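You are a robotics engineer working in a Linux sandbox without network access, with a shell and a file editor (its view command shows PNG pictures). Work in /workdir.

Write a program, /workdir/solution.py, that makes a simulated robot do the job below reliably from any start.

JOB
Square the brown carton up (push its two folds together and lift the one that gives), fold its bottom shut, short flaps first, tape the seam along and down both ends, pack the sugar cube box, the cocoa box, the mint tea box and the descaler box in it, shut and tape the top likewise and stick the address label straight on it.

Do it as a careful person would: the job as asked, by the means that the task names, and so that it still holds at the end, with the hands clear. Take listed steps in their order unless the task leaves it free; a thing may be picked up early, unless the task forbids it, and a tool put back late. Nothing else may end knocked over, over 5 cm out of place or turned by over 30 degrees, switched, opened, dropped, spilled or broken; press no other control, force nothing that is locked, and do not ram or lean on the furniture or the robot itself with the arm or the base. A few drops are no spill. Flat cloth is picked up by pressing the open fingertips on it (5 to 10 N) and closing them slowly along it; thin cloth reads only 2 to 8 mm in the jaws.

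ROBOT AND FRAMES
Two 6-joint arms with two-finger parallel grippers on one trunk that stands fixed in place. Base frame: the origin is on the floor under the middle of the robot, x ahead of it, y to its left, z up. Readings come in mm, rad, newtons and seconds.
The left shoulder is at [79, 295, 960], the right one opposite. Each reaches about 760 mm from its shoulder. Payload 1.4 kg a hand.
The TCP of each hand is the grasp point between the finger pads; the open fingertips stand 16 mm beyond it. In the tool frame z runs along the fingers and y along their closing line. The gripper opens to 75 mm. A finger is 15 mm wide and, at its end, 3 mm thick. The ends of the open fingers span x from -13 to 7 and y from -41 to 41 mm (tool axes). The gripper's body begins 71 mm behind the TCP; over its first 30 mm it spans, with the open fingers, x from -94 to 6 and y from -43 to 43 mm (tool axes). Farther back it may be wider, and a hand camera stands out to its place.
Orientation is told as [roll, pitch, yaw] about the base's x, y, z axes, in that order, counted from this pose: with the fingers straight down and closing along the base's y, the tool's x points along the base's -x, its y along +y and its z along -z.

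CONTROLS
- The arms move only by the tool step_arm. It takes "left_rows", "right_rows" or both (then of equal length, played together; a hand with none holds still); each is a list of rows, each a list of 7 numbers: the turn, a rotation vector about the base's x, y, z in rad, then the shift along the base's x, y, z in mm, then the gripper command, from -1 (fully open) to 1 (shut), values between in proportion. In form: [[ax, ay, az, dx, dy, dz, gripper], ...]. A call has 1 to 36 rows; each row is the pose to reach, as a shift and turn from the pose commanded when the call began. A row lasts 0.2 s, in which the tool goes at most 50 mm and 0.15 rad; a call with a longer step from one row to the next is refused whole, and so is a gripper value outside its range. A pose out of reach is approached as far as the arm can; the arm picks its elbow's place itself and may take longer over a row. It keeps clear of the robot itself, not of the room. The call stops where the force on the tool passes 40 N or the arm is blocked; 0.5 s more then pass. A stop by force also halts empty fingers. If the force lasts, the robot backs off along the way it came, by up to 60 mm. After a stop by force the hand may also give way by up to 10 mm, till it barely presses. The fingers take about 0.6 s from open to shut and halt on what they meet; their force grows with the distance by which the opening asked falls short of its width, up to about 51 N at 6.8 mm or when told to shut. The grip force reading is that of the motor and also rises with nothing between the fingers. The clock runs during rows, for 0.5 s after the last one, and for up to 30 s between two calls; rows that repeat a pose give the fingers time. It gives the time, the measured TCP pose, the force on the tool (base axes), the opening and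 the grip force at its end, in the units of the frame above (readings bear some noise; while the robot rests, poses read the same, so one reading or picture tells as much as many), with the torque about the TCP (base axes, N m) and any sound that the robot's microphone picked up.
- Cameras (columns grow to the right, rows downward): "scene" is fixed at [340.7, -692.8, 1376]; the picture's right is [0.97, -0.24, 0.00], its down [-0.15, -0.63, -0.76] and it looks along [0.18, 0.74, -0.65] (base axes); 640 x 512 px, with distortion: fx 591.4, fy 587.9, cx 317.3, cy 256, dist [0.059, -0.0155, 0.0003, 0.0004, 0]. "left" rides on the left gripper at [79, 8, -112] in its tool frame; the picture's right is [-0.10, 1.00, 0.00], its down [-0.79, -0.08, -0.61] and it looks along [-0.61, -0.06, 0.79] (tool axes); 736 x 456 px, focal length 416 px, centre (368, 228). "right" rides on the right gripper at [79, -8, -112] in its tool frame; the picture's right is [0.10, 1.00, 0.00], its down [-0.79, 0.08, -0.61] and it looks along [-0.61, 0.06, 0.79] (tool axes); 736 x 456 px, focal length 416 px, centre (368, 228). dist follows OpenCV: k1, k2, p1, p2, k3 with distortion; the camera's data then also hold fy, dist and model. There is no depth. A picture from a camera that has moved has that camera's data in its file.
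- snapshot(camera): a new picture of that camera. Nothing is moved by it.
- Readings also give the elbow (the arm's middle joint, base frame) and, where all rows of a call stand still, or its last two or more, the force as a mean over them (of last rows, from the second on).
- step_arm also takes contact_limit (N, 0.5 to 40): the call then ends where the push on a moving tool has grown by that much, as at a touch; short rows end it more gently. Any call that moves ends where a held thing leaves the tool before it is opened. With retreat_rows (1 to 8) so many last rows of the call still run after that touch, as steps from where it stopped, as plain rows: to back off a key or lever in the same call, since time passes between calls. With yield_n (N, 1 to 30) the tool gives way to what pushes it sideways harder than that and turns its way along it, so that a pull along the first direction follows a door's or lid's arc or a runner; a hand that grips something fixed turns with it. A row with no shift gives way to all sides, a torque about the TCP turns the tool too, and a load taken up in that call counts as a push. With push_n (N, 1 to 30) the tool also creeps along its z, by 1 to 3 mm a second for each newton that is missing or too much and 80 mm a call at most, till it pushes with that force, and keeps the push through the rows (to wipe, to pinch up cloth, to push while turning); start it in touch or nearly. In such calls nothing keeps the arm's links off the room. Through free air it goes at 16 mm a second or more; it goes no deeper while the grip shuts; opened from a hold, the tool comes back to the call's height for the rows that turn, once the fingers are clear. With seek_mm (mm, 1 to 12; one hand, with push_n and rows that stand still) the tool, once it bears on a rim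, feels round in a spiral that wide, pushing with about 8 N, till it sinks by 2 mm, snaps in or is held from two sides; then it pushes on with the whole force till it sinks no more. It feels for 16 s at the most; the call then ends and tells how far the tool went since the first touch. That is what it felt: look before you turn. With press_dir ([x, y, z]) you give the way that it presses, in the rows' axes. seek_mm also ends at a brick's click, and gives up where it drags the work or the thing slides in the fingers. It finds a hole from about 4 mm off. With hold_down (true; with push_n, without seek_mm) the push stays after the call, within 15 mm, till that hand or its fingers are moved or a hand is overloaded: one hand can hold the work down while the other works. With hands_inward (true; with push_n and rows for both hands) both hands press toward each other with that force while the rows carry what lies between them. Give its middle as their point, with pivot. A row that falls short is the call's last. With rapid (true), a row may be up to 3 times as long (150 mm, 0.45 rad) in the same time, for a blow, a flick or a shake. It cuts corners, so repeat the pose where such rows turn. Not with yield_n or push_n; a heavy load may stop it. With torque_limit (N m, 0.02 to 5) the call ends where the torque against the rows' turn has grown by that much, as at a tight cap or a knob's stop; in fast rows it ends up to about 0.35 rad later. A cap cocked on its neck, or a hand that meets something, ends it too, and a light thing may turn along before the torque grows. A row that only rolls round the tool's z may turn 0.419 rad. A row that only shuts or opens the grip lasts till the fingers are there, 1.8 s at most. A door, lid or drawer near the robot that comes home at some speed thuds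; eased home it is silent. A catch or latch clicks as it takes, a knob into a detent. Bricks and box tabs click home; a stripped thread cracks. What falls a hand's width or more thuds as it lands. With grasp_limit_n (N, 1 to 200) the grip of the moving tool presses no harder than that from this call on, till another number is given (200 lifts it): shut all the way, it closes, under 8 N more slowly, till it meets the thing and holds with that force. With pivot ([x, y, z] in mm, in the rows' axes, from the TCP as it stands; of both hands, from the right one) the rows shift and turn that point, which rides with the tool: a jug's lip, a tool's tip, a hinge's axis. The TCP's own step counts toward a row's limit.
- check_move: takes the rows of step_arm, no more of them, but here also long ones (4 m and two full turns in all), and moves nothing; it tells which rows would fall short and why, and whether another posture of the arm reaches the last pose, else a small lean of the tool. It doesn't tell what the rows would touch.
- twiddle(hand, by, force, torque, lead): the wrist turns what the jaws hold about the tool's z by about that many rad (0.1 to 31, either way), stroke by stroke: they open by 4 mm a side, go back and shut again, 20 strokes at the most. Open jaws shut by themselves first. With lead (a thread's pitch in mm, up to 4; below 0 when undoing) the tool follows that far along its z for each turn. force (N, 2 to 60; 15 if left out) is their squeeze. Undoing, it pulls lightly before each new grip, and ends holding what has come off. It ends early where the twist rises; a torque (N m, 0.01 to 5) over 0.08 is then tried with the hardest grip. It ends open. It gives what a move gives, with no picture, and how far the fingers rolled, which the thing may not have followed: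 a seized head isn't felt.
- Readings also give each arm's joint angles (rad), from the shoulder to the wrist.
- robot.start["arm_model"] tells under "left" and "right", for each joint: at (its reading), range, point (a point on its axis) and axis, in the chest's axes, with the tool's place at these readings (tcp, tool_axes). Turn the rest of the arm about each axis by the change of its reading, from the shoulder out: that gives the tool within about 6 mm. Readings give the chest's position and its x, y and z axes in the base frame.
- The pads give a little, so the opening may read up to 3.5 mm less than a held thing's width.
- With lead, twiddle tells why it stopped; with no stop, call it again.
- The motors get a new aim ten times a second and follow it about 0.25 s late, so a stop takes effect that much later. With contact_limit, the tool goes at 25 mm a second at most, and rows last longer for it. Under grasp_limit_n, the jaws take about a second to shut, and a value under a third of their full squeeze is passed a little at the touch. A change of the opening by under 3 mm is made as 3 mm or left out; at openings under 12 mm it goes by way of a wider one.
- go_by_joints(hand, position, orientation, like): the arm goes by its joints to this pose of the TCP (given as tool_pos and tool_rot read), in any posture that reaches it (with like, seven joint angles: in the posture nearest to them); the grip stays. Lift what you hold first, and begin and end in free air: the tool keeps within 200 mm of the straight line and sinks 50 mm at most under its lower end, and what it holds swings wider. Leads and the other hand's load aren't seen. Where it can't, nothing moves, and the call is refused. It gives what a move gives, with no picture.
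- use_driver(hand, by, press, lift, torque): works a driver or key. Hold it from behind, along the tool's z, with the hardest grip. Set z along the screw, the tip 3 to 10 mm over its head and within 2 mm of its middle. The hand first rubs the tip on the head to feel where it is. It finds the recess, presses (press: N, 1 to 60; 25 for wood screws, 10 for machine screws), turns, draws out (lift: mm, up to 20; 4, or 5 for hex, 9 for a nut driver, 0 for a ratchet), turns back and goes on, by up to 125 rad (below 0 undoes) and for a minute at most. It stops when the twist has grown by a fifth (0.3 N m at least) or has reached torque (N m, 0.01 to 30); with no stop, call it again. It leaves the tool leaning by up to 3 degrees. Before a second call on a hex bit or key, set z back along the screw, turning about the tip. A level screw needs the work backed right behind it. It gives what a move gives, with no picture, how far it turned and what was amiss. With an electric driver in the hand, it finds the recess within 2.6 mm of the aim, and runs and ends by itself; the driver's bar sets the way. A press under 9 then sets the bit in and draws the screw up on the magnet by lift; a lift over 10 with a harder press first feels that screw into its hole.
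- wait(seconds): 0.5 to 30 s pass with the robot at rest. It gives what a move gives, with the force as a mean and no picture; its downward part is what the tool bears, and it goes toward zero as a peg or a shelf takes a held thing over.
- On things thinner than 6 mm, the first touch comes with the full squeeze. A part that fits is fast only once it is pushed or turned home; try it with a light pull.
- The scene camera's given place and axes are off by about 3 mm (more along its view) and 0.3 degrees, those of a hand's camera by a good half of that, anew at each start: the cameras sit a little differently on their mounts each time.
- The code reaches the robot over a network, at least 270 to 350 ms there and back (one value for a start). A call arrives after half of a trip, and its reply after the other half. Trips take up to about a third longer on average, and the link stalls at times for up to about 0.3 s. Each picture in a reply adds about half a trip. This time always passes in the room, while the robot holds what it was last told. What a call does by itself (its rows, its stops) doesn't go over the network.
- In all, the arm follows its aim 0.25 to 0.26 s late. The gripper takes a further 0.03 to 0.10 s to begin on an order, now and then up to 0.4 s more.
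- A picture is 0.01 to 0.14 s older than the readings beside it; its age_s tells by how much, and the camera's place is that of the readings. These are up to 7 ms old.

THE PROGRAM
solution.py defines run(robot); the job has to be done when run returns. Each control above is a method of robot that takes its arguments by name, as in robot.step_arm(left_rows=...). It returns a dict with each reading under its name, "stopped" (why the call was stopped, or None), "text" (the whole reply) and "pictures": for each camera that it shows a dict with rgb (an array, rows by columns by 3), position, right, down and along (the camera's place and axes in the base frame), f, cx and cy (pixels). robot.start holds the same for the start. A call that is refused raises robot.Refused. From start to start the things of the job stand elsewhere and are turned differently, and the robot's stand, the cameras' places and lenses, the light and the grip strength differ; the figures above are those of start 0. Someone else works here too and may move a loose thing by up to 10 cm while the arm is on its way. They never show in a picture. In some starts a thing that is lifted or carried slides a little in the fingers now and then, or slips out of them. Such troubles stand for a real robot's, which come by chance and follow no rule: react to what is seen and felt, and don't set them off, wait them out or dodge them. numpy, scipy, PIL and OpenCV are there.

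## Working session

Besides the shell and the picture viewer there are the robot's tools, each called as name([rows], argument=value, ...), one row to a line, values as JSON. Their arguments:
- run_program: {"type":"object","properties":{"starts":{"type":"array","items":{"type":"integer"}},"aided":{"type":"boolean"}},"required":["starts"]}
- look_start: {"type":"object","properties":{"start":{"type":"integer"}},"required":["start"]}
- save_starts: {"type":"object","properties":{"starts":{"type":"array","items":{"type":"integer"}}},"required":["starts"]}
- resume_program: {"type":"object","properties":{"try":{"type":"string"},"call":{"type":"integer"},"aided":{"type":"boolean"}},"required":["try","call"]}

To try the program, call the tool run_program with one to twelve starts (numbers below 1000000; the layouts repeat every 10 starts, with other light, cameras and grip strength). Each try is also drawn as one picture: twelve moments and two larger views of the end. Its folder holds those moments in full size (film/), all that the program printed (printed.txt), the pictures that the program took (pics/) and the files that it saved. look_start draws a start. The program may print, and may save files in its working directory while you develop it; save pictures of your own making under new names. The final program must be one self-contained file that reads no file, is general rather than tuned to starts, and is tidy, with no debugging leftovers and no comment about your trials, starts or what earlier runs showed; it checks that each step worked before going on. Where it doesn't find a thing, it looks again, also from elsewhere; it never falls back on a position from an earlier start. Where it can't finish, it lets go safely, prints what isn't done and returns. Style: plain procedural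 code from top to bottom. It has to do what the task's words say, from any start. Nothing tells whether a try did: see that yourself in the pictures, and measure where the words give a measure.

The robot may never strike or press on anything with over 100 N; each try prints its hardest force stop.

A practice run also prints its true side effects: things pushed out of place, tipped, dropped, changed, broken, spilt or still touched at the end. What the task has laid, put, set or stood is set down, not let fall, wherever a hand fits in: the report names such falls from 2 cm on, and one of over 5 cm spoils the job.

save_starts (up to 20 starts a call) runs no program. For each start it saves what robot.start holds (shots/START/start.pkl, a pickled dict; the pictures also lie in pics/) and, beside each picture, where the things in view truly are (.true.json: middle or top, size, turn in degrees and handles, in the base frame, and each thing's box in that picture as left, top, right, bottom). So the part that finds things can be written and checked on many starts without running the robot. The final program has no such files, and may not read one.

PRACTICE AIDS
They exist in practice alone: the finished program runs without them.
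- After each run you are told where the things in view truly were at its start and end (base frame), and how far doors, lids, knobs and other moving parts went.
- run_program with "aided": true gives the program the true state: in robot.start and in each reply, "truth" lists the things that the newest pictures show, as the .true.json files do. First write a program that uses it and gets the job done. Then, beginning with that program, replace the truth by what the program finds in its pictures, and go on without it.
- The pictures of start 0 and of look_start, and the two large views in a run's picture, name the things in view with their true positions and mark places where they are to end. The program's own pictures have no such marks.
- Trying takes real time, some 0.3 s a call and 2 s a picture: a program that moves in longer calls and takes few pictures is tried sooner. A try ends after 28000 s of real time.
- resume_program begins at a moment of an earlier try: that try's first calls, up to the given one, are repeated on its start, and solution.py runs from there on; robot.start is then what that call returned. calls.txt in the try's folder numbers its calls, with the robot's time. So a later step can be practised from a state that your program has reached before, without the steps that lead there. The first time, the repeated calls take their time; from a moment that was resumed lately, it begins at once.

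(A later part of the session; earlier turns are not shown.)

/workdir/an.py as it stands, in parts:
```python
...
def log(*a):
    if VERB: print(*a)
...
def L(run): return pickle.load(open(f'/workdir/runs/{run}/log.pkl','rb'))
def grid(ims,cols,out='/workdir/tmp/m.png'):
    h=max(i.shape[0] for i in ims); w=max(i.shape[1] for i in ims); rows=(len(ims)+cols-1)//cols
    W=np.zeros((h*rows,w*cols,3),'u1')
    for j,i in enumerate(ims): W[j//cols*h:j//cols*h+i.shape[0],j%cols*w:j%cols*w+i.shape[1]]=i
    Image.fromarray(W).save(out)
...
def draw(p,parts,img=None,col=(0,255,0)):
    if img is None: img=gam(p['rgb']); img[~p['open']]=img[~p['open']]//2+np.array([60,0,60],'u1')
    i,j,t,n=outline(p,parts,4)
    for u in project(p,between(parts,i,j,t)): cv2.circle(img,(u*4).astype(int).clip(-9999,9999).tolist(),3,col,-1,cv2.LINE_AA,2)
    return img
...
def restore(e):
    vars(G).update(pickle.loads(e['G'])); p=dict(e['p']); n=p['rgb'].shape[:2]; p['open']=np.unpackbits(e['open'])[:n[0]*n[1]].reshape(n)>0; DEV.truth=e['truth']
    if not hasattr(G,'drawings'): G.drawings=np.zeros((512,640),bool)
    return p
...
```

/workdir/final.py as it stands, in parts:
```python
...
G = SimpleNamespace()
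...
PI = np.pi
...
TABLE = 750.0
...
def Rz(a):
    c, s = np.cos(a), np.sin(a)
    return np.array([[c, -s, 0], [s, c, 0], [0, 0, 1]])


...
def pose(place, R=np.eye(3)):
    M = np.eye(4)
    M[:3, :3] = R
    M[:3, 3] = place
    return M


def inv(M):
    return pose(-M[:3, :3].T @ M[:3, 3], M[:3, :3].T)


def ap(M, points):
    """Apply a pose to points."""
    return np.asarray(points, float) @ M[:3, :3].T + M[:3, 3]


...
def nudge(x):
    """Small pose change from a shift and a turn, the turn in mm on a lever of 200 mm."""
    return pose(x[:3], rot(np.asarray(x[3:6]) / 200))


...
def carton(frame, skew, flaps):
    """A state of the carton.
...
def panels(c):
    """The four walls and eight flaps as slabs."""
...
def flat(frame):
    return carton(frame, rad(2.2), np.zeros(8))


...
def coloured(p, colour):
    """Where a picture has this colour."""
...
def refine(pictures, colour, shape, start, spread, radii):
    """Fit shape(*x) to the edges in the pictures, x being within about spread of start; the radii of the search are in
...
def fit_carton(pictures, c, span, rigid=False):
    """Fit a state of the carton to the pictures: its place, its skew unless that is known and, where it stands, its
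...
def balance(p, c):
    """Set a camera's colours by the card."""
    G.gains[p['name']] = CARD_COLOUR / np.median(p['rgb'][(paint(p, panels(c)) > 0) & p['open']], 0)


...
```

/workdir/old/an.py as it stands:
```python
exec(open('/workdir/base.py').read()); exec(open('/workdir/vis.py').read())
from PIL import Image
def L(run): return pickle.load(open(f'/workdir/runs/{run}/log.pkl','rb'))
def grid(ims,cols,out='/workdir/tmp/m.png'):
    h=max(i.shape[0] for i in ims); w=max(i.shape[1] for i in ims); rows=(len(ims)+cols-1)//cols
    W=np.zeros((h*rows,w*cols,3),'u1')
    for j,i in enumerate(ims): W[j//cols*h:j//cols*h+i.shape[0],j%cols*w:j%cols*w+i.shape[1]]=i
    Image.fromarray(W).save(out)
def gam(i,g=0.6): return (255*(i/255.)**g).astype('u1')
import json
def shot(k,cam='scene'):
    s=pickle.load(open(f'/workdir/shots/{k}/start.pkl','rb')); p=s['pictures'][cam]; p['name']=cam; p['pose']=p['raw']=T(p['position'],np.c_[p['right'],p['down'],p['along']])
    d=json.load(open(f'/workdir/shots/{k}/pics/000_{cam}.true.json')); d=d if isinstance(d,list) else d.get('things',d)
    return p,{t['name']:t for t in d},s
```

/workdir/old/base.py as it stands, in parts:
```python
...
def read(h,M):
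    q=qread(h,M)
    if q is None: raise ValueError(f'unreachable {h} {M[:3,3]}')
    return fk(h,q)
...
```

```bash
cd /workdir; sed -n 1,255p sight.py
```

```text
#### The things
CARD=3.2
# The angle of a flap that is held down level.
SHUT=PI/2
BOXES={'sugar cube box':('blue',(88,52,36)),'cocoa box':('red',(90,50,40)),'mint tea box':('green',(75,54,40)),'descaler box':('yellow',(80,46,30))}
# The gun's frame has its origin in the roller, x from the handle to the roller and z along the roller.
HUB=np.array([-105.5,59,0])
GUN_BALLS=np.array([(0,0,0,30),(-50,15,0,38),(-105,59,0,62),(-180,32,0,22),(-230,32,0,22),(-280,32,0,22)],float)
GUN_SOLIDS=[block((-295,20,-15),(-160,45,15)),block((-60,-14,-29),(14,45,29)),*[ap(pose(HUB,Rz(a)),block((-51,-21,-29),(51,21,29))) for a in np.arange(4)*PI/4]]
GUN_RED=[block((-295,22,-13),(-165,43,13)),HUB+[(36*np.cos(a),36*np.sin(a),26) for a in np.arange(20)*PI/10]]
# The leaflet's frame lies in the middle of its front edge, the label's in its middle.
LEAFLET=slab(np.array([0,-210,0]),(134,0,265),(0,420,0),(2,0,-1))
LABEL=block((-57,-38,-0.2),(57,38,0.2))
FEEDER=block((-35,-61,-75),(86,61,0))
def appearance(name):
    """A thing's colour, the parts that show it, and the height of its frame."""
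    if name in BOXES:
        size=G.sizes[name]; return BOXES[name][0],[block(-size/2,size/2)],TABLE+size[2]/2
    return {'tape gun':('red',GUN_RED,779),'label':('white',[LABEL],825),'leaflet':('white',[LEAFLET],TABLE)}[name]
def solids(name):
    """Slabs that hold a thing, where it stands."""
    if name=='tape gun': parts=GUN_SOLIDS
    elif name=='beyond the boxes': parts=[block((250,0,0),(700,60,95))]
    elif name=='label': parts=[FEEDER,LABEL]
    elif name=='feeder': parts=[FEEDER]
    else: parts=appearance(name)[1]
    return ap(G.things[name],parts)
def carton(frame,skew,flaps):
    """A state of the carton.

    The frame lies in the middle of the front wall's outside, with x along that wall, y from bottom to top and z inward.
    The skew is the angle between front and side wall. The flaps are front, right, back and left, first at the bottom.
    """
    return SimpleNamespace(frame=frame,skew=skew,flaps=np.array(flaps,float))
def centre(c): return np.array([75*np.cos(c.skew),0,CARD+75*np.sin(c.skew)])
def panels(c):
    """The four walls and eight flaps as slabs."""
    side=np.array([np.cos(c.skew),0,np.sin(c.skew)])*150; folds=np.array([[-105,0,CARD],[105,0,CARD]]); folds=np.r_[folds,folds[::-1]+side]
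    slabs=np.zeros((12,8,3))
    for i,(a,b) in enumerate(zip(folds,np.roll(folds,-1,0))):
        along=unit(b-a); out=np.array([along[2],0,-along[0]]); half=47. if i%2 else 50.5
        slabs[i]=slab(a-EY*half,b-a,EY*2*half,out*CARD)
        for k,end in((i,-EY),(i+4,EY)):
            cos,sin=np.cos(c.flaps[k]),np.sin(c.flaps[k]); face=out*cos+end*sin
            slabs[4+k]=slab(a+along*3+end*half+(out-face)*CARD/2,b-a-6*along,(end*cos-out*sin)*76.3,face*CARD)
    return ap(c.frame,slabs)
def middle(c=None):
    """Upright frame in the carton's middle, with y along its long walls toward the robot's left."""
    c=c or G.carton; y=unit(c.frame[:3,0]*[1,1,0]); y*=np.sign(y[1])
    return pose(ap(c.frame,centre(c)),np.c_[np.cross(y,EZ),y,EZ])
def placed(M,c=None):
    """The carton as it would be with its middle at M."""
    c=c or G.carton; return carton(M@inv(middle(c))@c.frame,c.skew,c.flaps)
def lying(c): return abs(c.frame[2,1])<0.5
def upper_flaps(c):
    """Numbers of the flaps at the upper end of the standing carton: the near and far long one, the left and right short one."""
    first=0 if c.frame[2,1]<0 else 4; at=ap(inv(middle(c)),panels(carton(c.frame,c.skew,np.zeros(8))).mean(1))[4+first:8+first]
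    return first+np.array([at[:,0].argmin(),at[:,0].argmax(),at[:,1].argmax(),at[:,1].argmin()])
def folded(flaps,angle,c=None):
    """The carton as it would be with these flaps at this angle."""
    c=carton(**vars(c or G.carton)); c.flaps[flaps]=angle; return c
def flat(frame): return carton(frame,rad(2.2),np.zeros(8))

#### Pictures
# Shares of red, green and blue once a camera is balanced so that the card reads CARD_COLOUR.
CARD_COLOUR=np.array([1.25,1.03,0.77])
HUES={'white':(.325,.333,.342),'card':(.41,.338,.252),'tape':(.5,.335,.165),'red':(.55,.23,.22),'yellow':(.46,.39,.15),'green':(.23,.46,.31),'blue':(.17,.29,.54),'teal':(.15,.41,.44)}
# For each colour, the mix of the channels in which its edges stand out.
CONTRAST={'white':(0,0,.4),'card':(1,0,-1),'red':(1,-1,0),'yellow':(.5,.5,-1),'green':(-.5,1,-.5),'blue':(-.5,-.5,1)}
def mount(h):
    """Nominal pose of a hand's camera in its tool frame."""
    along=unit([-0.61,-0.06*SIDE[h],0.79]); down=unit(np.cross(along,[-0.1*SIDE[h],1,0]))
    return pose([79,8*SIDE[h],-112],np.c_[np.cross(down,along),down,along])
def camera_pose(p,errors=None):
    e=G.errors[p['name']] if errors is None else errors
    return p['given']@nudge(e) if p['name']=='scene' else posed(p['name'],p['joints'],e)@p['given']@nudge(e[12:])
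def project(p,points):
    Q=ap(inv(p['pose']),points); z=np.maximum(Q[...,2],5); x=Q[...,0]/z; y=Q[...,1]/z
    k1,k2,p1,p2,k3=p.get('dist',np.zeros(5)); r=np.minimum(x*x+y*y,1.5); g=1+r*(k1+r*(k2+r*k3))
    x,y=x*g+2*p1*x*y+p2*(r+2*x*x),y*g+p1*(r+2*y*y)+2*p2*x*y
    return np.stack([x*p['f']+p['cx'],y*p.get('fy',p['f'])+p['cy']],-1)-0.5
def depth(p,points): return ap(inv(p['pose']),points)[...,2]
def lookup(image,pixels):
    """The image's values at these pixels; zero beyond its border."""
    u=np.rint(pixels).astype(int); size=np.array(image.shape[1::-1]); v=np.clip(u,0,size-1)
    return image[v[...,1],v[...,0]]*(u==v).all(-1)
def paint(p,parts,balls=()):
    """Where convex parts and balls show in a picture."""
    mask=np.zeros(p['rgb'].shape[:2],'u1')
    for part in parts:
        if depth(p,part).min()>15: cv2.fillConvexPoly(mask,cv2.convexHull(np.clip(project(p,part),-5e3,5e3).astype('i4')),1)
    for ball in balls:
        z=depth(p,ball[:3])
        if z>ball[3]: cv2.circle(mask,project(p,ball[:3]).astype(int).tolist(),int(1.15*ball[3]*p['f']/z),1,-1)
    return mask
def arm_shadow(p,h,q):
    """What an arm and its load hide in a picture."""
    M=posed(h,q); parts=hand_parts(width(h)); balls=carried(h,M)
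    if p['name']==h: parts=parts[:7]
    else:
        forearm=pose(chain(h,q)[1][1],Rz(-SIDE[h]*q[0])@Ry(q[1]+q[2]))
        balls=np.r_[balls,links(h,q),[np.r_[shoulder(h),55]],[np.r_[ap(forearm,[-60,0,z]),35] for z in(20,65,110,155)]]
    return paint(p,[ap(M,part) for part in parts],balls)
def snap(name):
    """A new picture, with its camera's true pose and the pixels that the arms leave open."""
    p=G.robot.snapshot(camera=name)['pictures'][name]; p['name']=name; p['given']=pose(p['position'],np.c_[p['right'],p['down'],p['along']])
    if name in SIDE: p['given']=inv(reading(name))@p['given']; p['joints']=joints(name)
    p['pose']=camera_pose(p); grow=9 if name=='scene' else 21
    p['open']=cv2.dilate(sum(arm_shadow(p,h,joints(h)) for h in SIDE),np.ones((grow,grow),'u1'))==0
    keep_picture(p)
    return p
def balanced(p,blur): return cv2.GaussianBlur(p['rgb'].astype('f4'),(0,0),blur)*G.gains[p['name']].astype('f4')
def coloured(p,colour):
    """Where a picture has this colour."""
    image=balanced(p,1.)+0.03; shares=image/image.sum(2,keepdims=True)
    nearest=cdist(shares.reshape(-1,3),list(HUES.values())).argmin(1).reshape(shares.shape[:2]); names=list(HUES)
    if colour=='white': return (nearest==0)&(image.min(2)>1.25)
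    return np.isin(nearest,[names.index(n) for n in(('card','tape') if colour=='card' else(colour,))])
def share(p,colour,parts):
    """How much of what a picture shows of these parts has this colour."""
    inside=(paint(p,parts)>0)&p['open']; return coloured(p,colour)[inside].sum()/(inside.sum()+1)
def outline(p,parts,step):
    """Points along the outline of convex parts: the corners that each lies between, how far along, and its outward normal."""
    corners=np.concatenate(parts); pixels=project(p,corners); first=np.cumsum([0]+[len(part) for part in parts])
    hulls=[a+cv2.convexHull(pixels[a:b].astype('f4'),returnPoints=False)[:,0] for a,b in zip(first,first[1:])]
    i=np.concatenate(hulls); j=np.concatenate([np.roll(hull,-1) for hull in hulls]); run=pixels[j]-pixels[i]
    normals=np.c_[run[:,1],-run[:,0]]/np.maximum(norm(run,axis=1,keepdims=True),1e-9)
    counts=np.rint(norm(corners[j]-corners[i],axis=1)/step).astype(int); edge=np.repeat(np.arange(len(i)),counts)
    t=np.concatenate([(np.arange(n)+0.5)/max(n,1) for n in counts])[:,None]; points=corners[i[edge]]*(1-t)+corners[j[edge]]*t
    keep=depth(p,points)>40; starts=np.cumsum([0]+[len(hull) for hull in hulls[:-1]])
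    for out in(1.5,3,6):
        beyond=(project(p,points)+normals[edge]*out)@normals.T-(normals*pixels[i]).sum(1)
        keep&=np.maximum.reduceat(beyond,starts,axis=1).min(1)>0
    return i[edge][keep],j[edge][keep],t[keep],normals[edge][keep]
def between(parts,i,j,t):
    corners=np.concatenate(parts); return corners[i]*(1-t)+corners[j]*t
def search(pictures,colour,shape,span,step,turns):
    """The slide (dx, dy, turn) at which shape(dx, dy, turn) best frames the colour."""
    maps=[(p,coloured(p,colour)*p['open'],p['open']) for p in pictures]; best=np.zeros(3)
    for span,step,turns in((span,step,turns),(step*1.5,step/2,np.linspace(-1,1,5)*np.ptp(turns)/len(turns))):
        grid=np.array([(x,y,0) for x,y in product(np.arange(-span,span+1,step),repeat=2)]); found=[]
        for turn in best[2]+turns:
            parts=shape(best[0],best[1],turn); score=np.zeros(len(grid))
            for p,mask,seen in maps:
                i,j,t,normals=outline(p,parts,8); some=slice(None,None,1+len(i)//70); points=between(parts,i,j,t)[some]
                if not len(points): continue
                out=normals[some]@p['pose'][:3,:2].T*step*0.8
                inner,outer=(project(p,grid[:,None]+points+side*out) for side in(-1,1))
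                both=lookup(seen,inner)&lookup(seen,outer)
                score+=(both*(lookup(mask,inner)*1.2-0.2-lookup(mask,outer))).mean(1)
            found.append((score.max(),*(best[:2]+grid[score.argmax(),:2]),turn))
        best=np.array(max(found)[1:])
    return best
def edges(contrast,pixels,normals,radius):
    """Along each normal, the place where the contrast falls most steeply, and whether it is an edge."""
    offsets=np.arange(-radius-1,radius+1.1,0.5); at=(pixels[:,None]+normals[:,None]*offsets[:,None]).astype('f4')
    profile=cv2.remap(contrast,at[...,0],at[...,1],cv2.INTER_LINEAR,borderMode=cv2.BORDER_REPLICATE)
    fall=profile[:,:-4]-profile[:,4:]; offsets=offsets[2:-2]
    k=np.clip((fall*(1-0.3*abs(offsets)/radius)).argmax(1),1,len(offsets)-2); a,b,c=(fall[np.arange(len(k)),k+d] for d in(-1,0,1))
    offset=offsets[k]+0.25*np.clip((a-c)/np.minimum(a-2*b+c,-1e-6),-2,2)
    return pixels+normals*offset[:,None],b>0.07
def refine(pictures,colour,shape,start,spread,radii):
    """Fit shape(*x) to the edges in the pictures, x being within about spread of start; the radii of the search are in mm.

    Returns x, the share of the outline that is in view, the share of that which meets an edge, and how well x is known.
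    """
    contrasts=[balanced(p,0.7)@np.float32(CONTRAST[colour]) for p in pictures]; x=np.array(start,float)
    def misfit(x,matches):
        parts=shape(*x); off=np.concatenate([((project(p,between(parts,*where))-edge)*normals).sum(1)/slack for p,where,edge,normals,slack in matches])
        return np.r_[np.sign(off)*np.sqrt(np.log1p(off**2)),(x-start)/spread]
    for radius in radii:
        parts=shape(*x); matches=[]; whole=seen=0; step=np.clip(np.ptp(np.concatenate(parts),axis=0).max()/30,3,7)
        for p,contrast in zip(pictures,contrasts):
            i,j,t,normals=outline(p,parts,step); points=between(parts,i,j,t); pixels=project(p,points); whole+=len(i)
            shown=lookup(p['open'],pixels+normals*3)&lookup(p['open'],pixels-normals*3); seen+=shown.sum()
            if not shown.any(): continue
            reach=max(2.5,radius*p['f']/np.median(depth(p,points)))
            edge,real=edges(contrast,pixels,normals,reach); ok=shown&real&lookup(p['open'],edge)
            matches.append((p,(i[ok],j[ok],t[ok]),edge[ok],normals[ok],reach/4))
        if sum(len(m[2]) for m in matches)<12: return SimpleNamespace(x=x,seen=seen/max(whole,1),agree=0.,known=np.diag(1/np.square(spread)))
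        fit=least_squares(misfit,x,x_scale=spread,max_nfev=12,args=(matches,)); x=fit.x
    return SimpleNamespace(x=x,seen=seen/whole,agree=(abs(fit.fun[:-len(x)])<1.33).sum()/seen,known=fit.jac.T@fit.jac)
def doubt(fit):
    """Standard error of a fitted slide, in mm on a lever of 100 mm."""
    return norm(np.sqrt(np.diag(np.linalg.inv(fit.known))[:3])*[1,1,100])
def without(p,parts): return dict(p,open=p['open']&(cv2.dilate(paint(p,parts),np.ones((5,5),'u1'))==0))
def behind_things(p,place,spared='carton'):
    """The picture with those pixels shut that things nearer than a place may hide."""
    parts=[part for name in G.things if name!=spared for part in solids(name)]+list(panels(G.carton) if spared!='carton' else [])
    return without(p,[part for part in parts if norm(part.mean(0)-p['pose'][:3,3])<norm(place-p['pose'][:3,3])])
def locate(name,pictures,guess,span,turn):
    """A thing's pose within span and turn of a guess, or None."""
    colour,parts,height=appearance(name); guess=shift(guess,EZ*(height-guess[2,3])); pivot=np.concatenate(parts).mean(0)
    def shape(*x): return [ap(slid(guess,*x,pivot),part) for part in parts]
    size=np.ptp(np.concatenate(parts),axis=0).max(); step=20 if name=='leaflet' else 9
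    if name=='label': pictures=[without(p,solids('leaflet')) for p in pictures]
    start=search(pictures,colour,shape,span,step,np.linspace(-turn,turn,3+int(turn*size/step/1.5)))
    pictures=[behind_things(p,ap(slid(guess,*start,pivot),pivot),name) for p in pictures]
    fit=refine(pictures,colour,shape,start,[30,30,0.4],(step*1.2,step/2,3,2))
    fill=max(share(p,colour,shape(*fit.x)) for p in pictures)
    log('  locate',name,[p['name'] for p in pictures],fit.x,'seen %.2f agree %.2f fill %.2f doubt %.1f'%(fit.seen,fit.agree,fill,doubt(fit)))
    if fit.agree>(0.45 if name in('label','leaflet') else 0.6) and fill>0.45 and fit.seen>0.3 and doubt(fit)<4: return slid(guess,*fit.x,pivot)
    return None
def hidden(p,points,slabs):
    """Which points lie behind one of the slabs in a picture."""
    behind=np.zeros(points.shape[:-1],bool)
    for s in slabs:
        axes=np.linalg.inv(s[[4,2,1]]-s[0]); eye=(p['pose'][:3,3]-s[0])@axes; ray=(points-s[0])@axes-eye+1e-9; a,b=-eye/ray,(1-eye)/ray
        behind|=np.minimum(a,b).max(-1)<np.minimum(np.maximum(a,b).min(-1),0.997)
    return behind
def rims(slabs):
    """Points along the three free edges of each of these flaps."""
    corners=(slabs[:,[0,2,6,4]]+slabs[:,[1,3,7,5]])/2; t=np.linspace(0.1,0.9,16)[:,None]
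    return corners[:,:3,None]*(1-t)+corners[:,1:,None]*t
def flap_support(p,c,flap,turns):
    """For each of these angles of a flap, the length of its rim that a picture bears out less the length that it belies."""
    points=rims(np.array([panels(folded(flap,turn,c))[4+flap] for turn in turns])); pixels=project(p,points); others=np.delete(panels(c),4+flap,0)
    run=pixels[:,:,-1:]-pixels[:,:,:1]; length=norm(run,axis=3); normals=run[...,::-1]*[1,-1]/length[...,None]
    at=pixels[...,None,:]+normals[...,None,:]*np.array([-2,0,2.])[:,None]; card=lookup(coloured(p,'card'),at).any(-1); at=at.reshape(-1,3,2).astype('f4')
    profile=cv2.remap(np.log(balanced(p,0.8).sum(2)+0.6),at[...,0],at[...,1],cv2.INTER_LINEAR); a,b,d=profile.T.reshape(3,*card.shape)
    edge=np.minimum(np.maximum(abs(a-d),1.5*(np.minimum(a,d)-b))/0.2,1)*card
    near=cv2.polylines(np.zeros(p['open'].shape,'u1'),project(p,rims(others[4:])[:,:,[0,-1]]).reshape(-1,2,2).clip(-5e3,5e3).astype('i4'),False,1,7)
    shown=lookup(p['open']&(near==0),pixels)&~hidden(p,points,others)
    return (shown*(edge-0.3)*length).mean(2).sum(1)*depth(p,c.frame[:3,3])/p['f']
def fit_carton(pictures,c,span,rigid=False):
    """Fit a state of the carton to the pictures: its place, its skew unless that is known and, where it stands, its upper flaps."""
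    loose=[] if lying(c) else [flap for flap in upper_flaps(c) if c.flaps[flap]!=SHUT]; place=ap(c.frame,centre(c))
    def state(dx,dy,turn,skew=0.,*bends):
        new=carton(slid(c.frame,dx,dy,turn,centre(c)),max(c.skew+skew,0.03),c.flaps); new.flaps[loose[:len(bends)]]+=bends
        return new
    def shape(*x): return panels(state(*x))
    def cover(x):
        """Card within the outline less all else within it, in square mm."""
        parts=shape(*x); return sum((paint(p,parts)*weight).sum() for p,weight in zip(pictures,weights))/len(pictures)
    pictures=[behind_things(p,place) for p in pictures]
    for p in pictures:
        if p['name']=='scene': p['open']&=~G.drawings
    weights=[(coloured(p,'card')*2.-1)*p['open']*(depth(p,middle()[:3,3])/p['f'])**2 for p in pictures]
    x=max(np.zeros(4),np.r_[search(pictures,'card',shape,span,14,np.linspace(-0.7,0.7,15)),0],key=cover); spread=[30,30,0.3,0.002 if rigid else 0.1]
    if lying(c) and not rigid: x[3]=max(np.arange(-0.4,0.41,0.1),key=lambda skew: cover([*x[:3],skew])-700*abs(skew))
    x=np.r_[refine(pictures,'card',shape,x,spread,(14,7)).x,np.zeros(len(loose))]
    for k,flap in enumerate(loose):
        bends=np.arange(-0.12,0.13,0.03) if c.flaps[flap]==G.carton.flaps[flap] else np.arange(-1.6,2.3,0.03)-c.flaps[flap]
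        support=sum(flap_support(p,state(*x),flap,c.flaps[flap]+bends) for p in pictures)
        x[4+k]=bends[np.argmax(support-np.minimum(100*abs(bends),20+20*abs(bends)))]
        DEV.sup[k]=support
    fit=refine(pictures,'card',shape,x,spread+[0.03]*len(loose),(7,4,2.5))
    fit.carton=state(*fit.x); fit.cover=cover(fit.x); fit.good=fit.agree>0.6 and fit.seen>0.35 and doubt(fit)<3
    log('  carton',[p['name'] for p in pictures],fit.x[:2],np.degrees(fit.x[2:]),'seen %.2f agree %.2f doubt %.1f cover %.0f'%(fit.seen,fit.agree,doubt(fit),fit.cover))
    return fit

#### Looking
# Where things are first looked for, how far round that, and by how much they may be turned.
USUAL={'leaflet':((710,-80),160,0.45),'tape gun':((630,-440),170,0.6),'label':((630,220),170,0.7),**{name:((440,240),240,PI/2) for name in sorted(BOXES,reverse=True)}}
```

```bash
cd /workdir; sed -n 255,430p sight.py; cat main.py
```

```text
USUAL={'leaflet':((710,-80),160,0.45),'tape gun':((630,-440),170,0.6),'label':((630,220),170,0.7),**{name:((440,240),240,PI/2) for name in sorted(BOXES,reverse=True)}}
def looking(h,target,heading,elevation,distance,row=110,roll=0.):
    """Tool pose whose camera has the target in this row, above the fingers."""
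    along=Rz(heading)@Ry(elevation)@EX; right=Rz(heading)@EY
    R=np.c_[right,np.cross(along,right),along]@Rz(roll)@Rx(np.arctan2(row-228,416))
    return pose(target-along*distance,R)@inv(mount(h))
def overlook(h,target,distance,aside=0.,elevation=1.15):
    """A picture of the target from a free pose of a hand, or None where there is none."""
    things=obstacles(); heading=azimuth(target-shoulder(h))+aside
    ways=product(np.arange(-1.2,1.21,0.3),np.arange(-0.45,0.31,0.15),(1,1.2,0.85,1.45))
    for turn,rise,scale in sorted(ways,key=lambda way: abs(way[0])*0.4+abs(way[1])+abs(way[2]-1)):
        M=looking(h,target,heading+turn,elevation+rise,distance*scale)
        if room(h,M)>0.1 and M[0,3]>180 and M[2,3]>TABLE+120 and clearances(h,angles(h,M),75,things).min()>25:
            travel(**{h:M},openings={h:75}); return snap(h)
    return None
def glances(h,target,distance):
    """Pictures of the surroundings of a place, each from elsewhere."""
    for offset,aside,scale in(((0,0),0,1),((0,0),0.7,1.3),((80,0),-0.7,1.3),((-80,80),0,1.3),((-80,-80),0,1.3),((80,80),0,1.3)):
        p=overlook(h,target+np.r_[offset,0],distance*scale,aside)
        if p is not None: yield p
def find(name,scene=None):
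    """Find a thing in a picture of the scene, or else with a hand's camera."""
    place,span,turn=USUAL[name]; guess=G.things.get(name,pose([*place,TABLE])); h='right' if name in('tape gun','leaflet') else 'left'
    target=ap(guess,np.concatenate(appearance(name)[1]).mean(0)); scene=scene or snap('scene'); M=locate(name,[scene],guess,span,turn)
    if M is None and name=='tape gun': span,turn=span+50,PI; M=locate(name,[scene],guess,span,turn)
    if M is None:
        for p in glances(h,target,350):
            M=locate(name,[p],guess,span,turn)
            if M is not None: break
    require(M is not None,f'the {name} is not to be seen'); G.things[name]=M; compare(name)
def spot(name,h):
    """Take a thing's place anew from a hand close over it. It must still be about where it was."""
    M=locate(name,[snap(h)],G.things[name],20,0.2); G.sought=name
    require(M is not None and alike(M,G.things[name],25,0.25),f'the {name} is not where it was'); G.things[name]=M; compare(name)
def inspect(name,h,point,distance):
    """Take a thing's place anew from a hand's camera that looks at a point of it."""
    for _ in range(3):
        before=G.things[name]; p=overlook(h,ap(before,point),distance); require(p is not None,f'the {name} is out of reach')
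        M=locate(name,[p],before,60,0.45)
        if M is None: park(h); find(name); continue
        G.things[name]=M; compare(name)
        if norm(ap(M,point)-ap(before,point))<40: return
    raise Trouble(f'the {name} is not to be seen from near')
def see_carton(*states,span=130,retreat=True):
    """Find the carton, which is in one of these states. Where it is hidden and the arms may retreat, look again and from elsewhere."""
    def judge(pictures):
        fit=max((fit_carton(pictures,c,span,not retreat) for c in states),key=lambda fit: fit.cover+2e4*fit.agree)
        if fit.good: G.carton=fit.carton; compare('carton')
        return fit.good
    if judge([snap('scene')]) or not retreat: return
    park(); scene=snap('scene')
    if judge([scene]): return
    for h in SIDE:
        for p in glances(h,ap(states[0].frame,centre(states[0])),450):
            if judge([scene,p]): return
        park(h)
    raise Trouble('the carton is not to be seen')
def confirm_carton():
    """With the hands about to touch it, check that the carton has not been moved meanwhile."""
    scene=snap('scene')
    for span in(0,130):
        fit=fit_carton([scene],G.carton,span,True); same=alike(middle(fit.carton),middle(),8+3*G.tries,0.07+0.02*G.tries); compare('carton',fit.carton)
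        if same and fit.agree>0.8 and doubt(fit)<2: return
    require(same or not fit.good and fit.seen<0.5,'the carton is not where it was')
def choose_parking(p):
    """For each arm, the posture out of the way that hides least of the table from the scene camera."""
    table=paint(p,[block((280,-430,TABLE),(660,330,TABLE+150))])
    postures=[np.r_[swing,bends,PI/2,0] for swing in(-0.9,-1.4,-0.4) for bends in((0,1.7,1.2),(-0.5,2.1,1.2))]
    for h in SIDE: G.park[h]=min(postures,key=lambda q: (arm_shadow(p,h,q)&table).sum()+400*abs(q[0]+0.9))
def survey():
    """Find the flat carton and all the other things."""
    park(); p=snap('scene'); G.drawings=np.zeros_like(p['open']); G.things.clear()
    see_carton(G.carton or flat(pose([470,-30,TABLE],Rz(-PI/2))),span=200); G.carton=flat(G.carton.frame); balance(p,G.carton)
    for name in USUAL: find(name,p)
    G.homes=dict(G.things); G.table_front=np.concatenate([panels(G.carton),*map(solids,BOXES)])[...,0].min()
    G.things['beyond the boxes']=pose([0,max(G.things[name][1,3] for name in BOXES)+120,TABLE])
    drawn=coloured(p,'card')&(paint(p,solids('leaflet'))>0)
    G.drawings=cv2.dilate(drawn.astype('u1'),np.ones((5,5),'u1'))>0
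def balance(p,c):
    """Set a camera's colours by the card."""
    G.gains[p['name']]=CARD_COLOUR/np.median(p['rgb'][(paint(p,panels(c))>0)&p['open']],0)

#### Calibration
# Expected size of an arm's errors: six joint offsets, then shift and turn of its base and of its camera.
ARM_SPREAD=np.array([2.5,6,6,8,6,8,10,5,4,1.5,3,1.5,2,2,3,0.8,0.8,0.8])
SCENE_SPREAD=np.array([3,3,6,1,1,1])
def aloft(h,q):
    """Whether a hand is well above all that stands on the table, and over the middle of it."""
    points=ap(forward(h,q),np.concatenate(hand_parts(75)))
    return points[:,2].min()>TABLE+100 and 170<points[:,0].min() and points[:,0].max()<630 and (points[:,1]*SIDE[h]).min()>-280
def calibration_views(h,p,count):
    """Postures from which a hand's camera sees the flat carton, chosen to tell most about the arm's errors."""
    random=np.random.default_rng(1); parts=panels(G.carton); options=[]
    for _ in range(4000):
        target=ap(G.carton.frame,[*random.uniform([0,-70],[150,70]),0])
        turn,*way=random.uniform([-1.7,0.7,230,70,-0.9],[1.7,1.7,430,150,0.9])
        M=looking(h,target,azimuth(target-shoulder(h))+turn,*way)
        if room(h,M)<0.12 or not aloft(h,angles(h,M)): continue
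        q=angles(h,M); view=dict(p,pose=M@mount(h)); i,j,t,normals=outline(view,parts,20); points=between(parts,i,j,t); pixels=project(view,points)
        shown=lookup(p['open'],pixels)
        def moved(camera): return ((project(dict(p,pose=camera),points)-pixels)*normals).sum(1)[shown]
        own=np.array([moved(view['pose']@nudge(d)) for d in np.eye(6)])
        if shown.mean()<0.4 or np.linalg.eigvalsh(own@own.T)[0]<0.04: continue
        effect=np.array([moved(posed(h,q,G.errors[h]+d)@mount(h)@nudge(d[12:])) for d in np.diag(ARM_SPREAD)/10])
        options.append((q,effect@effect.T*3))
        if len(options)==80: break
    known=np.eye(18); chosen=[]
    for _ in range(min(count,len(options))):
        q,gain=options.pop(np.argmax([np.linalg.slogdet(known+gain)[1] for _,gain in options])); known=known+gain; chosen.append(q)
    return chosen
def resect(p,radii):
    """A camera's pose in the flat carton's frame from one picture, with the weights that it deserves; or None."""
    given=inv(G.carton.frame)@p['pose']; parts=panels(flat(np.eye(4)))
    fit=refine([p],'card',lambda *x: ap(p['pose']@inv(given@nudge(x)),parts),np.zeros(6),[40]*6,radii)
    if fit.agree<0.7: return None
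    noise=np.linalg.inv(fit.known)*(2.5/4)**-2+np.diag([.5,.5,.5,1,1,1])*(0.02 if p['name']=='scene' else 0.3)
    return p,given@nudge(fit.x),np.linalg.cholesky(np.linalg.inv(noise)).T*0.6
def adjust(sightings):
    """Fit the errors of both arms and of the scene camera, and the carton's place, to all the sightings."""
    def misfit(x):
        errors=dict(zip(('left','right','scene'),np.split(x[:42],[18,36]))); back=inv(slid(G.carton.frame,*x[42:44],x[44]/200)); terms=[]
        for p,seen,weights in sightings:
            E=inv(seen)@back@camera_pose(p,errors[p['name']]); terms.append(weights@np.r_[E[:3,3],rotvec(E[:3,:3])*200])
        return np.concatenate(terms+[x/np.r_[ARM_SPREAD,ARM_SPREAD,SCENE_SPREAD,30,30,30]])
    fit=least_squares(misfit,np.r_[G.errors['left'],G.errors['right'],G.errors['scene'],0,0,0],loss='cauchy' if len(sightings)>6 else 'soft_l1',f_scale=2.5,max_nfev=15); x=fit.x
    G.errors=dict(zip(('left','right','scene'),np.split(x[:42],[18,36]))); G.carton=flat(slid(G.carton.frame,*x[42:44],x[44]/200))
    for h in SIDE: G.aim[h]=posed(h,G.q[h])
    log('  adjust',len(sightings),'rms %.2f'%np.sqrt(np.mean(fit.fun**2)))
def calibrate():
    """Learn where the arms and cameras truly are by looking at the flat carton from many postures."""
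    G.errors={'left':np.zeros(18),'right':np.zeros(18),'scene':np.zeros(6)}; park(); first=snap('scene')
    darkest=first['rgb'].min(2); G.gains['scene']=2.25/np.median(first['rgb'][darkest>np.percentile(darkest,93)],0)
    G.carton=G.carton or flat(pose([470,-30,TABLE],Rz(-PI/2))); see_carton(G.carton,span=200); G.carton=flat(G.carton.frame); balance(first,G.carton)
    sightings=[s for s in[resect(behind_things(first,G.carton.frame[:3,3]),(6,4,2.5))] if s]
    for h in('right','left'):
        views=calibration_views(h,snap(h),12); before=len(sightings); log('  views',len(views))
        while views:
            q=views.pop(np.argmin([abs(q-G.q[h]).max() for q in views]))
            if not all(aloft(h,between) for between in np.linspace(G.q[h],q,10)): travel(**{h:posed(h,np.array([0.3,0.2,1.5,1.2,PI/2,0]))})
            travel(**{h:posed(h,q)}); p=snap(h)
            if len(sightings)==before: balance(p,G.carton)
            sighting=resect(p,(40,24,12,6,3,2))
            if sighting:
                sightings.append(sighting); balance(p,G.carton)
                if len(sightings)-before<4: adjust(sightings)
        park(h); require(len(sightings)-before>=6,f'the {h} camera did not find the carton often enough'); adjust(sightings)
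    fit=fit_carton([snap('scene')],G.carton,130); log('  errors',G.errors)
    require(not fit.good or alike(fit.carton.frame,G.carton.frame,8,0.04),'the carton has been moved')

#### The job
def begin(robot):
    G.robot=robot; G.last=robot.start; G.errors={'left':np.zeros(18),'right':np.zeros(18),'scene':np.zeros(6)}
    G.sent,G.q,G.aim,G.lag,G.trim,G.park,G.things,G.held,G.load,G.weight=({} for _ in range(10))
    G.opening={h:75. for h in SIDE}; G.adrift=set(); G.heard=''
    G.gains={name:np.full(3,1/80) for name in('scene',*SIDE)}; G.carton=G.sought=None; G.outcomes=[]; G.rips=[0,0,0]; G.rise=8.8
    G.sizes={name:np.array(size,float) for name,(_,size) in BOXES.items()}
    for h in SIDE: forget_aim(h); release(h)
    p=snap('scene'); G.drawings=np.zeros_like(p['open']); choose_parking(p)
CLOSING=[('fold the far long flap',fold_long,1),('fold the near long flap',fold_long,-1),('turn the tape gun',turn_gun),('tape the seam',tape)]
JOB=[('calibrate',calibrate),('find the things',survey),('open the carton',open_folds),('square the carton',overbend),('turn the bottom up',tumble,False),('fold the short bottom flaps',fold_short,rad(152)),*CLOSING,
    ('lay the carton down',tumble,True),('stand the carton up',stand_up),('splay the short top flaps',splay),
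    *[(f'pack the {name}',pack,name) for name in BOXES],('fold the short top flaps',fold_short,rad(132)),*CLOSING,('put the tape gun back',return_gun),('peel the label off',peel_label),('stick the label on',stick_label)]
def give_way(*ways):
    """Shift the hands by the first of these ways that the arms can go."""
    for way in ways:
        try: move(10,**{h:toward(h,G.aim[h],d) for h,d in way.items()}); return
        except Trouble:
            for h in way: anchor(h)
def at_carton(h):
    """Whether a hand's fingertips are in the carton or among its upper flaps."""
    return G.carton and G.carton.skew>OPENED and not lying(G.carton) and all(abs(ap(inv(middle())@here(h),TIP))<[85,115,135])
def free_hands():
    """Stop pressing, let go of a flap, back off, and put back what the hands still hold."""
    for h in SIDE:
        if h in G.adrift: anchor(h)
        G.trim[h]=np.zeros(6); held=G.held[h]
        if held and held.name!='label' and width(h)<12: G.things[held.name]=held.source; G.sought=held.name; release(h)
    busy=[h for h in SIDE if abs(G.q[h]-G.park[h]).max()>0.01]
    if busy: give_way({h:miss(h) for h in busy})
    for h in busy:
        if not G.held[h] and G.opening[h]==0 and width(h)>1: grip(h,min(75,width(h)+14),grasp_limit_n=200)
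        for _ in range(4):
            give_way({h:EZ*45 if G.held[h] else G.aim[h][:3,2]*-45},{h:EZ*45},{h:EX*30+EZ*30})
            if not at_carton(h): break
    for h in SIDE:
        if G.held[h] and G.held[h].name!='label': lay(h,G.held[h].source)
    park()
def recover():
    """After a step has gone wrong, look at everything anew and bring the carton back if it has been moved."""
    free_hands(); before=G.carton
    if not G.things: return
    see_carton(before,*G.outcomes); scene=snap('scene')
    for name in set(G.things)&{'label',*BOXES}:
        M=locate(name,[scene],G.things[name],*USUAL[name][1:])
        if M is not None: G.things[name]=M; compare(name)
    if G.sought in G.things: find(G.sought,scene); G.sought=None
    square=abs(G.carton.skew-PI/2)<0.2 and lying(G.carton)==lying(before) and abs(before.skew-PI/2)<0.2
    if square and not G.held['left'] and not alike(middle(),middle(before),30,0.2): slide(middle(before))
def attempt(name,step,arguments):
    """Try a step a few times, whatever it is that goes wrong. Tells whether it worked."""
    for G.tries in range(5):
        try:
            if G.tries: recover()
            step(*arguments); expect(); return True
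        except Exception as trouble: print(f'Could not {name}: {trouble}.'); log('TROUBLE',trouble,[(fr.name,fr.lineno) for fr in traceback.extract_tb(trouble.__traceback__)][1:-1])
    return False
def run(robot):
    begin(robot)
    for done,(name,step,*arguments) in enumerate(JOB):
        if attempt(name,step,arguments): continue
        attempt('free the hands',free_hands,()); print('Not done:',', '.join(name for name,*_ in JOB[done:])); return
    print('The carton is packed, taped and labelled.')
```

View /workdir/runs/154_start90/pics/001_scene.png

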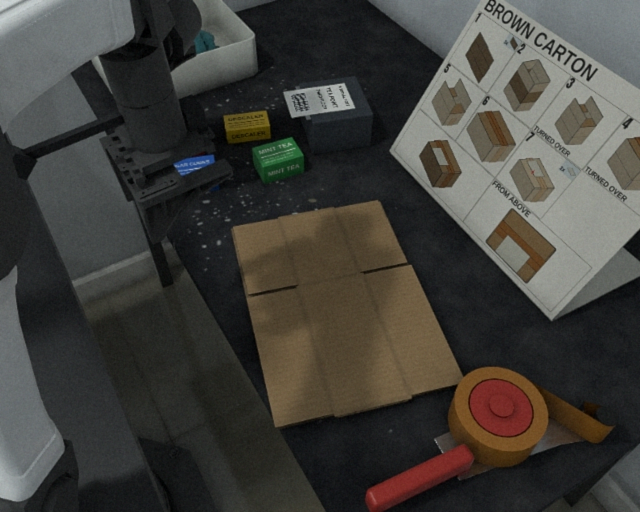

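```bash
cd /workdir; cat > t24.py <<'E'
exec(open('an.py').read())
l=L('154_start90'); print(len(l), l[0].keys())
ims=[]
for e in l[1:3]:
    p=restore(e); print(p['name'],G.gains)
    c=flat(pose([470,-30,TABLE],Rz(-PI/2))); G.carton=c
    if len(ims)==0:
        darkest=p['rgb'].min(2); G.gains['scene']=2.25/np.median(p['rgb'][darkest>np.percentile(darkest,93)],0); print(G.gains)
    fit=fit_carton([p],c,200)
    ims.append(draw(p,panels(fit.carton))); ims.append(np.repeat(coloured(p,'card')[...,None]*np.uint8(255),3,2))
    print(fit.carton.frame)
print(DEV.truth.get('carton') if isinstance(DEV.truth,dict) else DEV.truth)
grid(ims[:2],2)
E
python3 t24.py
```

```text
71 dict_keys(['n', 'stage', 'p', 'open', 'truth', 'G'])
scene {'scene': array([0., 0., 0.]), 'left': array([0., 0., 0.]), 'right': array([0., 0., 0.])}
{'scene': array([0., 0., 0.]), 'left': array([0., 0., 0.]), 'right': array([0., 0., 0.])}
  carton ['scene'] [ 17.9 -19.4] [-16.8  -0.5] seen 1.00 agree 0.47 doubt 0.3 cover 77661
[[ -0.3   1.    0.  509.6]
 [ -1.   -0.3   0.  -52.6]
 [  0.    0.    1.  750. ]
 [  0.    0.    0.    1. ]]
scene {'scene': array([0., 0., 0.]), 'left': array([0., 0., 0.]), 'right': array([0., 0., 0.])}
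  carton ['scene'] [ 17.9 -19.3] [-16.7  -0.5] seen 1.00 agree 0.47 doubt 0.2 cover 77683
[[ -0.3   1.    0.  509.5]
 [ -1.   -0.3   0.  -52.5]
 [  0.    0.    1.  750. ]
 [  0.    0.    0.    1. ]]
None
```

View /workdir/tmp/m.png

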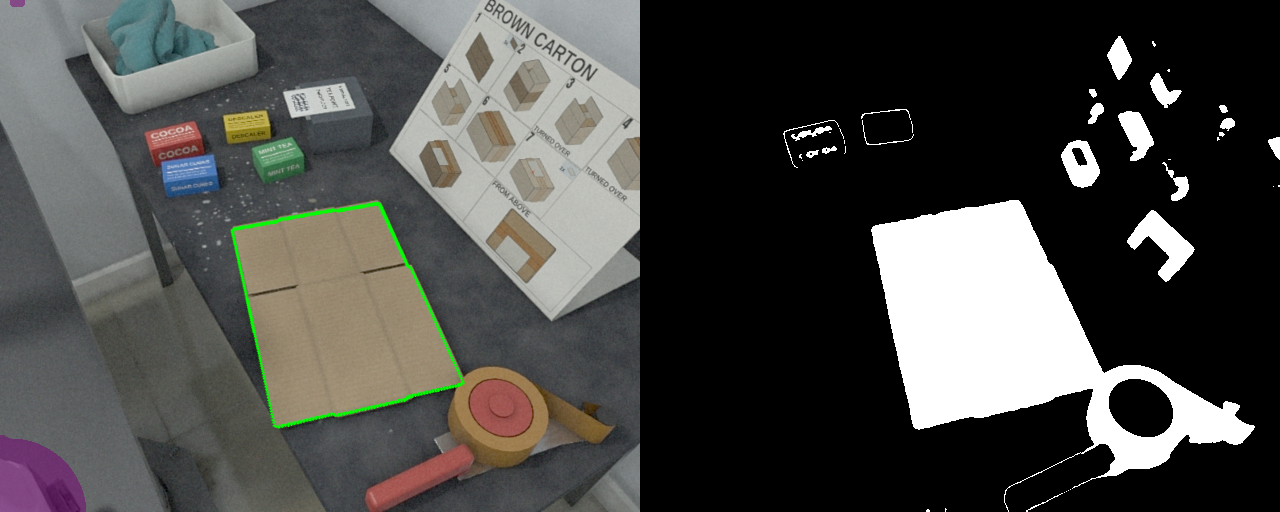

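```bash
cd /workdir; cat > t24.py <<'E'
exec(open('an.py').read())
import glob,os
VERB=False
seen={}
for d in sorted(glob.glob('runs/1[3-5]*_start*')):
    if os.path.exists(d+'/log.pkl') and os.path.exists(d+'/dbg.txt') and open(d+'/dbg.txt').readline().startswith('== 0'): seen[d.split('start')[1]]=d
for k,d in sorted(seen.items())[-45:]:
    try: l=L(d[5:])
    except Exception as e: print(k,e); continue
    e=[e for e in l if e['p']['name']=='scene'][1]; p=restore(e)
    c=flat(pose([470,-30,TABLE],Rz(-PI/2))); G.carton=c
    darkest=p['rgb'].min(2); G.gains['scene']=2.25/np.median(p['rgb'][darkest>np.percentile(darkest,93)],0)
    fit=fit_carton([p],c,200); G.carton=flat(fit.carton.frame); balance(p,G.carton)
    given=inv(G.carton.frame)@p['pose']; parts=panels(flat(np.eye(4)))
    f=refine([p],'card',lambda *x: ap(p['pose']@inv(given@nudge(x)),parts),np.zeros(6),[40]*6,(6,4,2.5))
    print(k,'%.2f %.2f | %.2f %.2f'%(fit.seen,fit.agree,f.seen,f.agree),f.x.round(0))
E
time python3 t24.py
```

```text
60 1.00 0.92 | 1.00 0.94 [-0. -5.  2. -1. -0. -0.]
61 1.00 0.94 | 1.00 0.94 [-8. -3.  1. -0.  1. -1.]
62 1.00 0.92 | 1.00 1.00 [-4. -7.  7. -1.  1.  0.]
63 1.00 0.87 | 1.00 0.97 [ 6.  9. -6.  2. -1.  0.]
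64 0.78 0.94 | 0.77 0.93 [-2. -0.  1.  0.  0. -0.]
65 1.00 0.88 | 1.00 0.98 [-6.  1.  6.  0.  1. -0.]
66 1.00 0.94 | 1.00 0.92 [-8.  5. -1.  1.  2. -1.]
67 1.00 0.88 | 1.00 0.92 [-3. -4.  4. -1.  1. -0.]
68 1.00 0.93 | 1.00 0.96 [-17.   1.  -7.   0.   2.  -2.]
69 1.00 0.94 | 1.00 0.95 [ 4.  2.  3.  1. -1.  1.]
70 1.00 0.89 | 1.00 0.87 [-1.  3. -6.  1.  0. -1.]
71 1.00 0.91 | 1.00 0.94 [-9. -2. -3. -0.  2. -1.]
72 1.00 0.84 | 1.00 0.97 [ 7.  5. -9.  1. -1.  0.]
73 1.00 0.89 | 1.00 0.90 [ 1.  0.  0. -0. -0.  0.]
74 0.97 0.85 | 0.97 0.89 [ 3. -4. -6. -0. -1.  0.]
75 1.00 1.00 | 1.00 1.00 [-8.  4. -3.  1.  2. -1.]
76 1.00 0.97 | 1.00 0.96 [-7. -9. -3. -2.  1. -1.]
77 1.00 0.76 | 1.00 0.98 [-10.  -8.   6.  -2.   2.  -1.]
78 1.00 0.92 | 1.00 0.93 [-6.  1. -2.  0.  1. -1.]
79 1.00 0.96 | 1.00 0.95 [-3.  3. -1.  1.  1. -0.]
80 1.00 0.96 | 1.00 0.96 [-1. -4.  1. -1.  0. -0.]
81 1.00 0.96 | 1.00 0.95 [-0. -5.  5. -1.  0. -0.]
82 1.00 0.97 | 1.00 0.97 [-4. -3.  1. -1.  1. -0.]
83 1.00 0.94 | 1.00 0.94 [ 2.  1.  4.  0. -0.  0.]
84 1.00 0.89 | 1.00 0.88 [ 5. -6. -3. -1. -1.  1.]
85 1.00 0.97 | 1.00 0.99 [-8. -2.  1. -0.  2. -1.]
86 1.00 0.74 | 1.00 0.89 [-7. -8.  5. -2.  2.  0.]
87 1.00 0.95 | 1.00 0.96 [-2. -5.  2. -1.  0. -0.]
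88 1.00 0.95 | 1.00 0.96 [-11.   6.   0.   1.   2.  -1.]
89 1.00 0.91 | 1.00 0.95 [-1. -1. -4.  0.  0. -0.]
90 1.00 0.47 | 1.00 0.95 [-5. -8. 12. -2.  1.  1.]
91 1.00 0.88 | 1.00 0.90 [-3.  0. -2.  0.  1. -1.]
92 0.89 0.96 | 0.90 0.99 [-10.  -4.  -2.  -1.   1.  -1.]
93 1.00 0.89 | 1.00 0.95 [ 2. 11. -9.  2. -0.  0.]
94 1.00 0.97 | 1.00 0.94 [ 0. -6. -3. -1. -0. -0.]
95 1.00 0.91 | 1.00 0.91 [-3. -6. -0. -1.  1. -0.]
96 1.00 0.92 | 1.00 0.98 [-6. -2.  7. -0.  1. -0.]
97 1.00 0.95 | 1.00 0.98 [-8. -9. -1. -1.  1. -1.]
98 1.00 0.90 | 1.00 0.94 [-5.  0. -7.  0.  1. -1.]
99 1.00 0.91 | 1.00 0.97 [-3.  6. -5.  1.  1. -0.]
real	0m29.937s
user	0m25.984s
sys	0m3.060s
```

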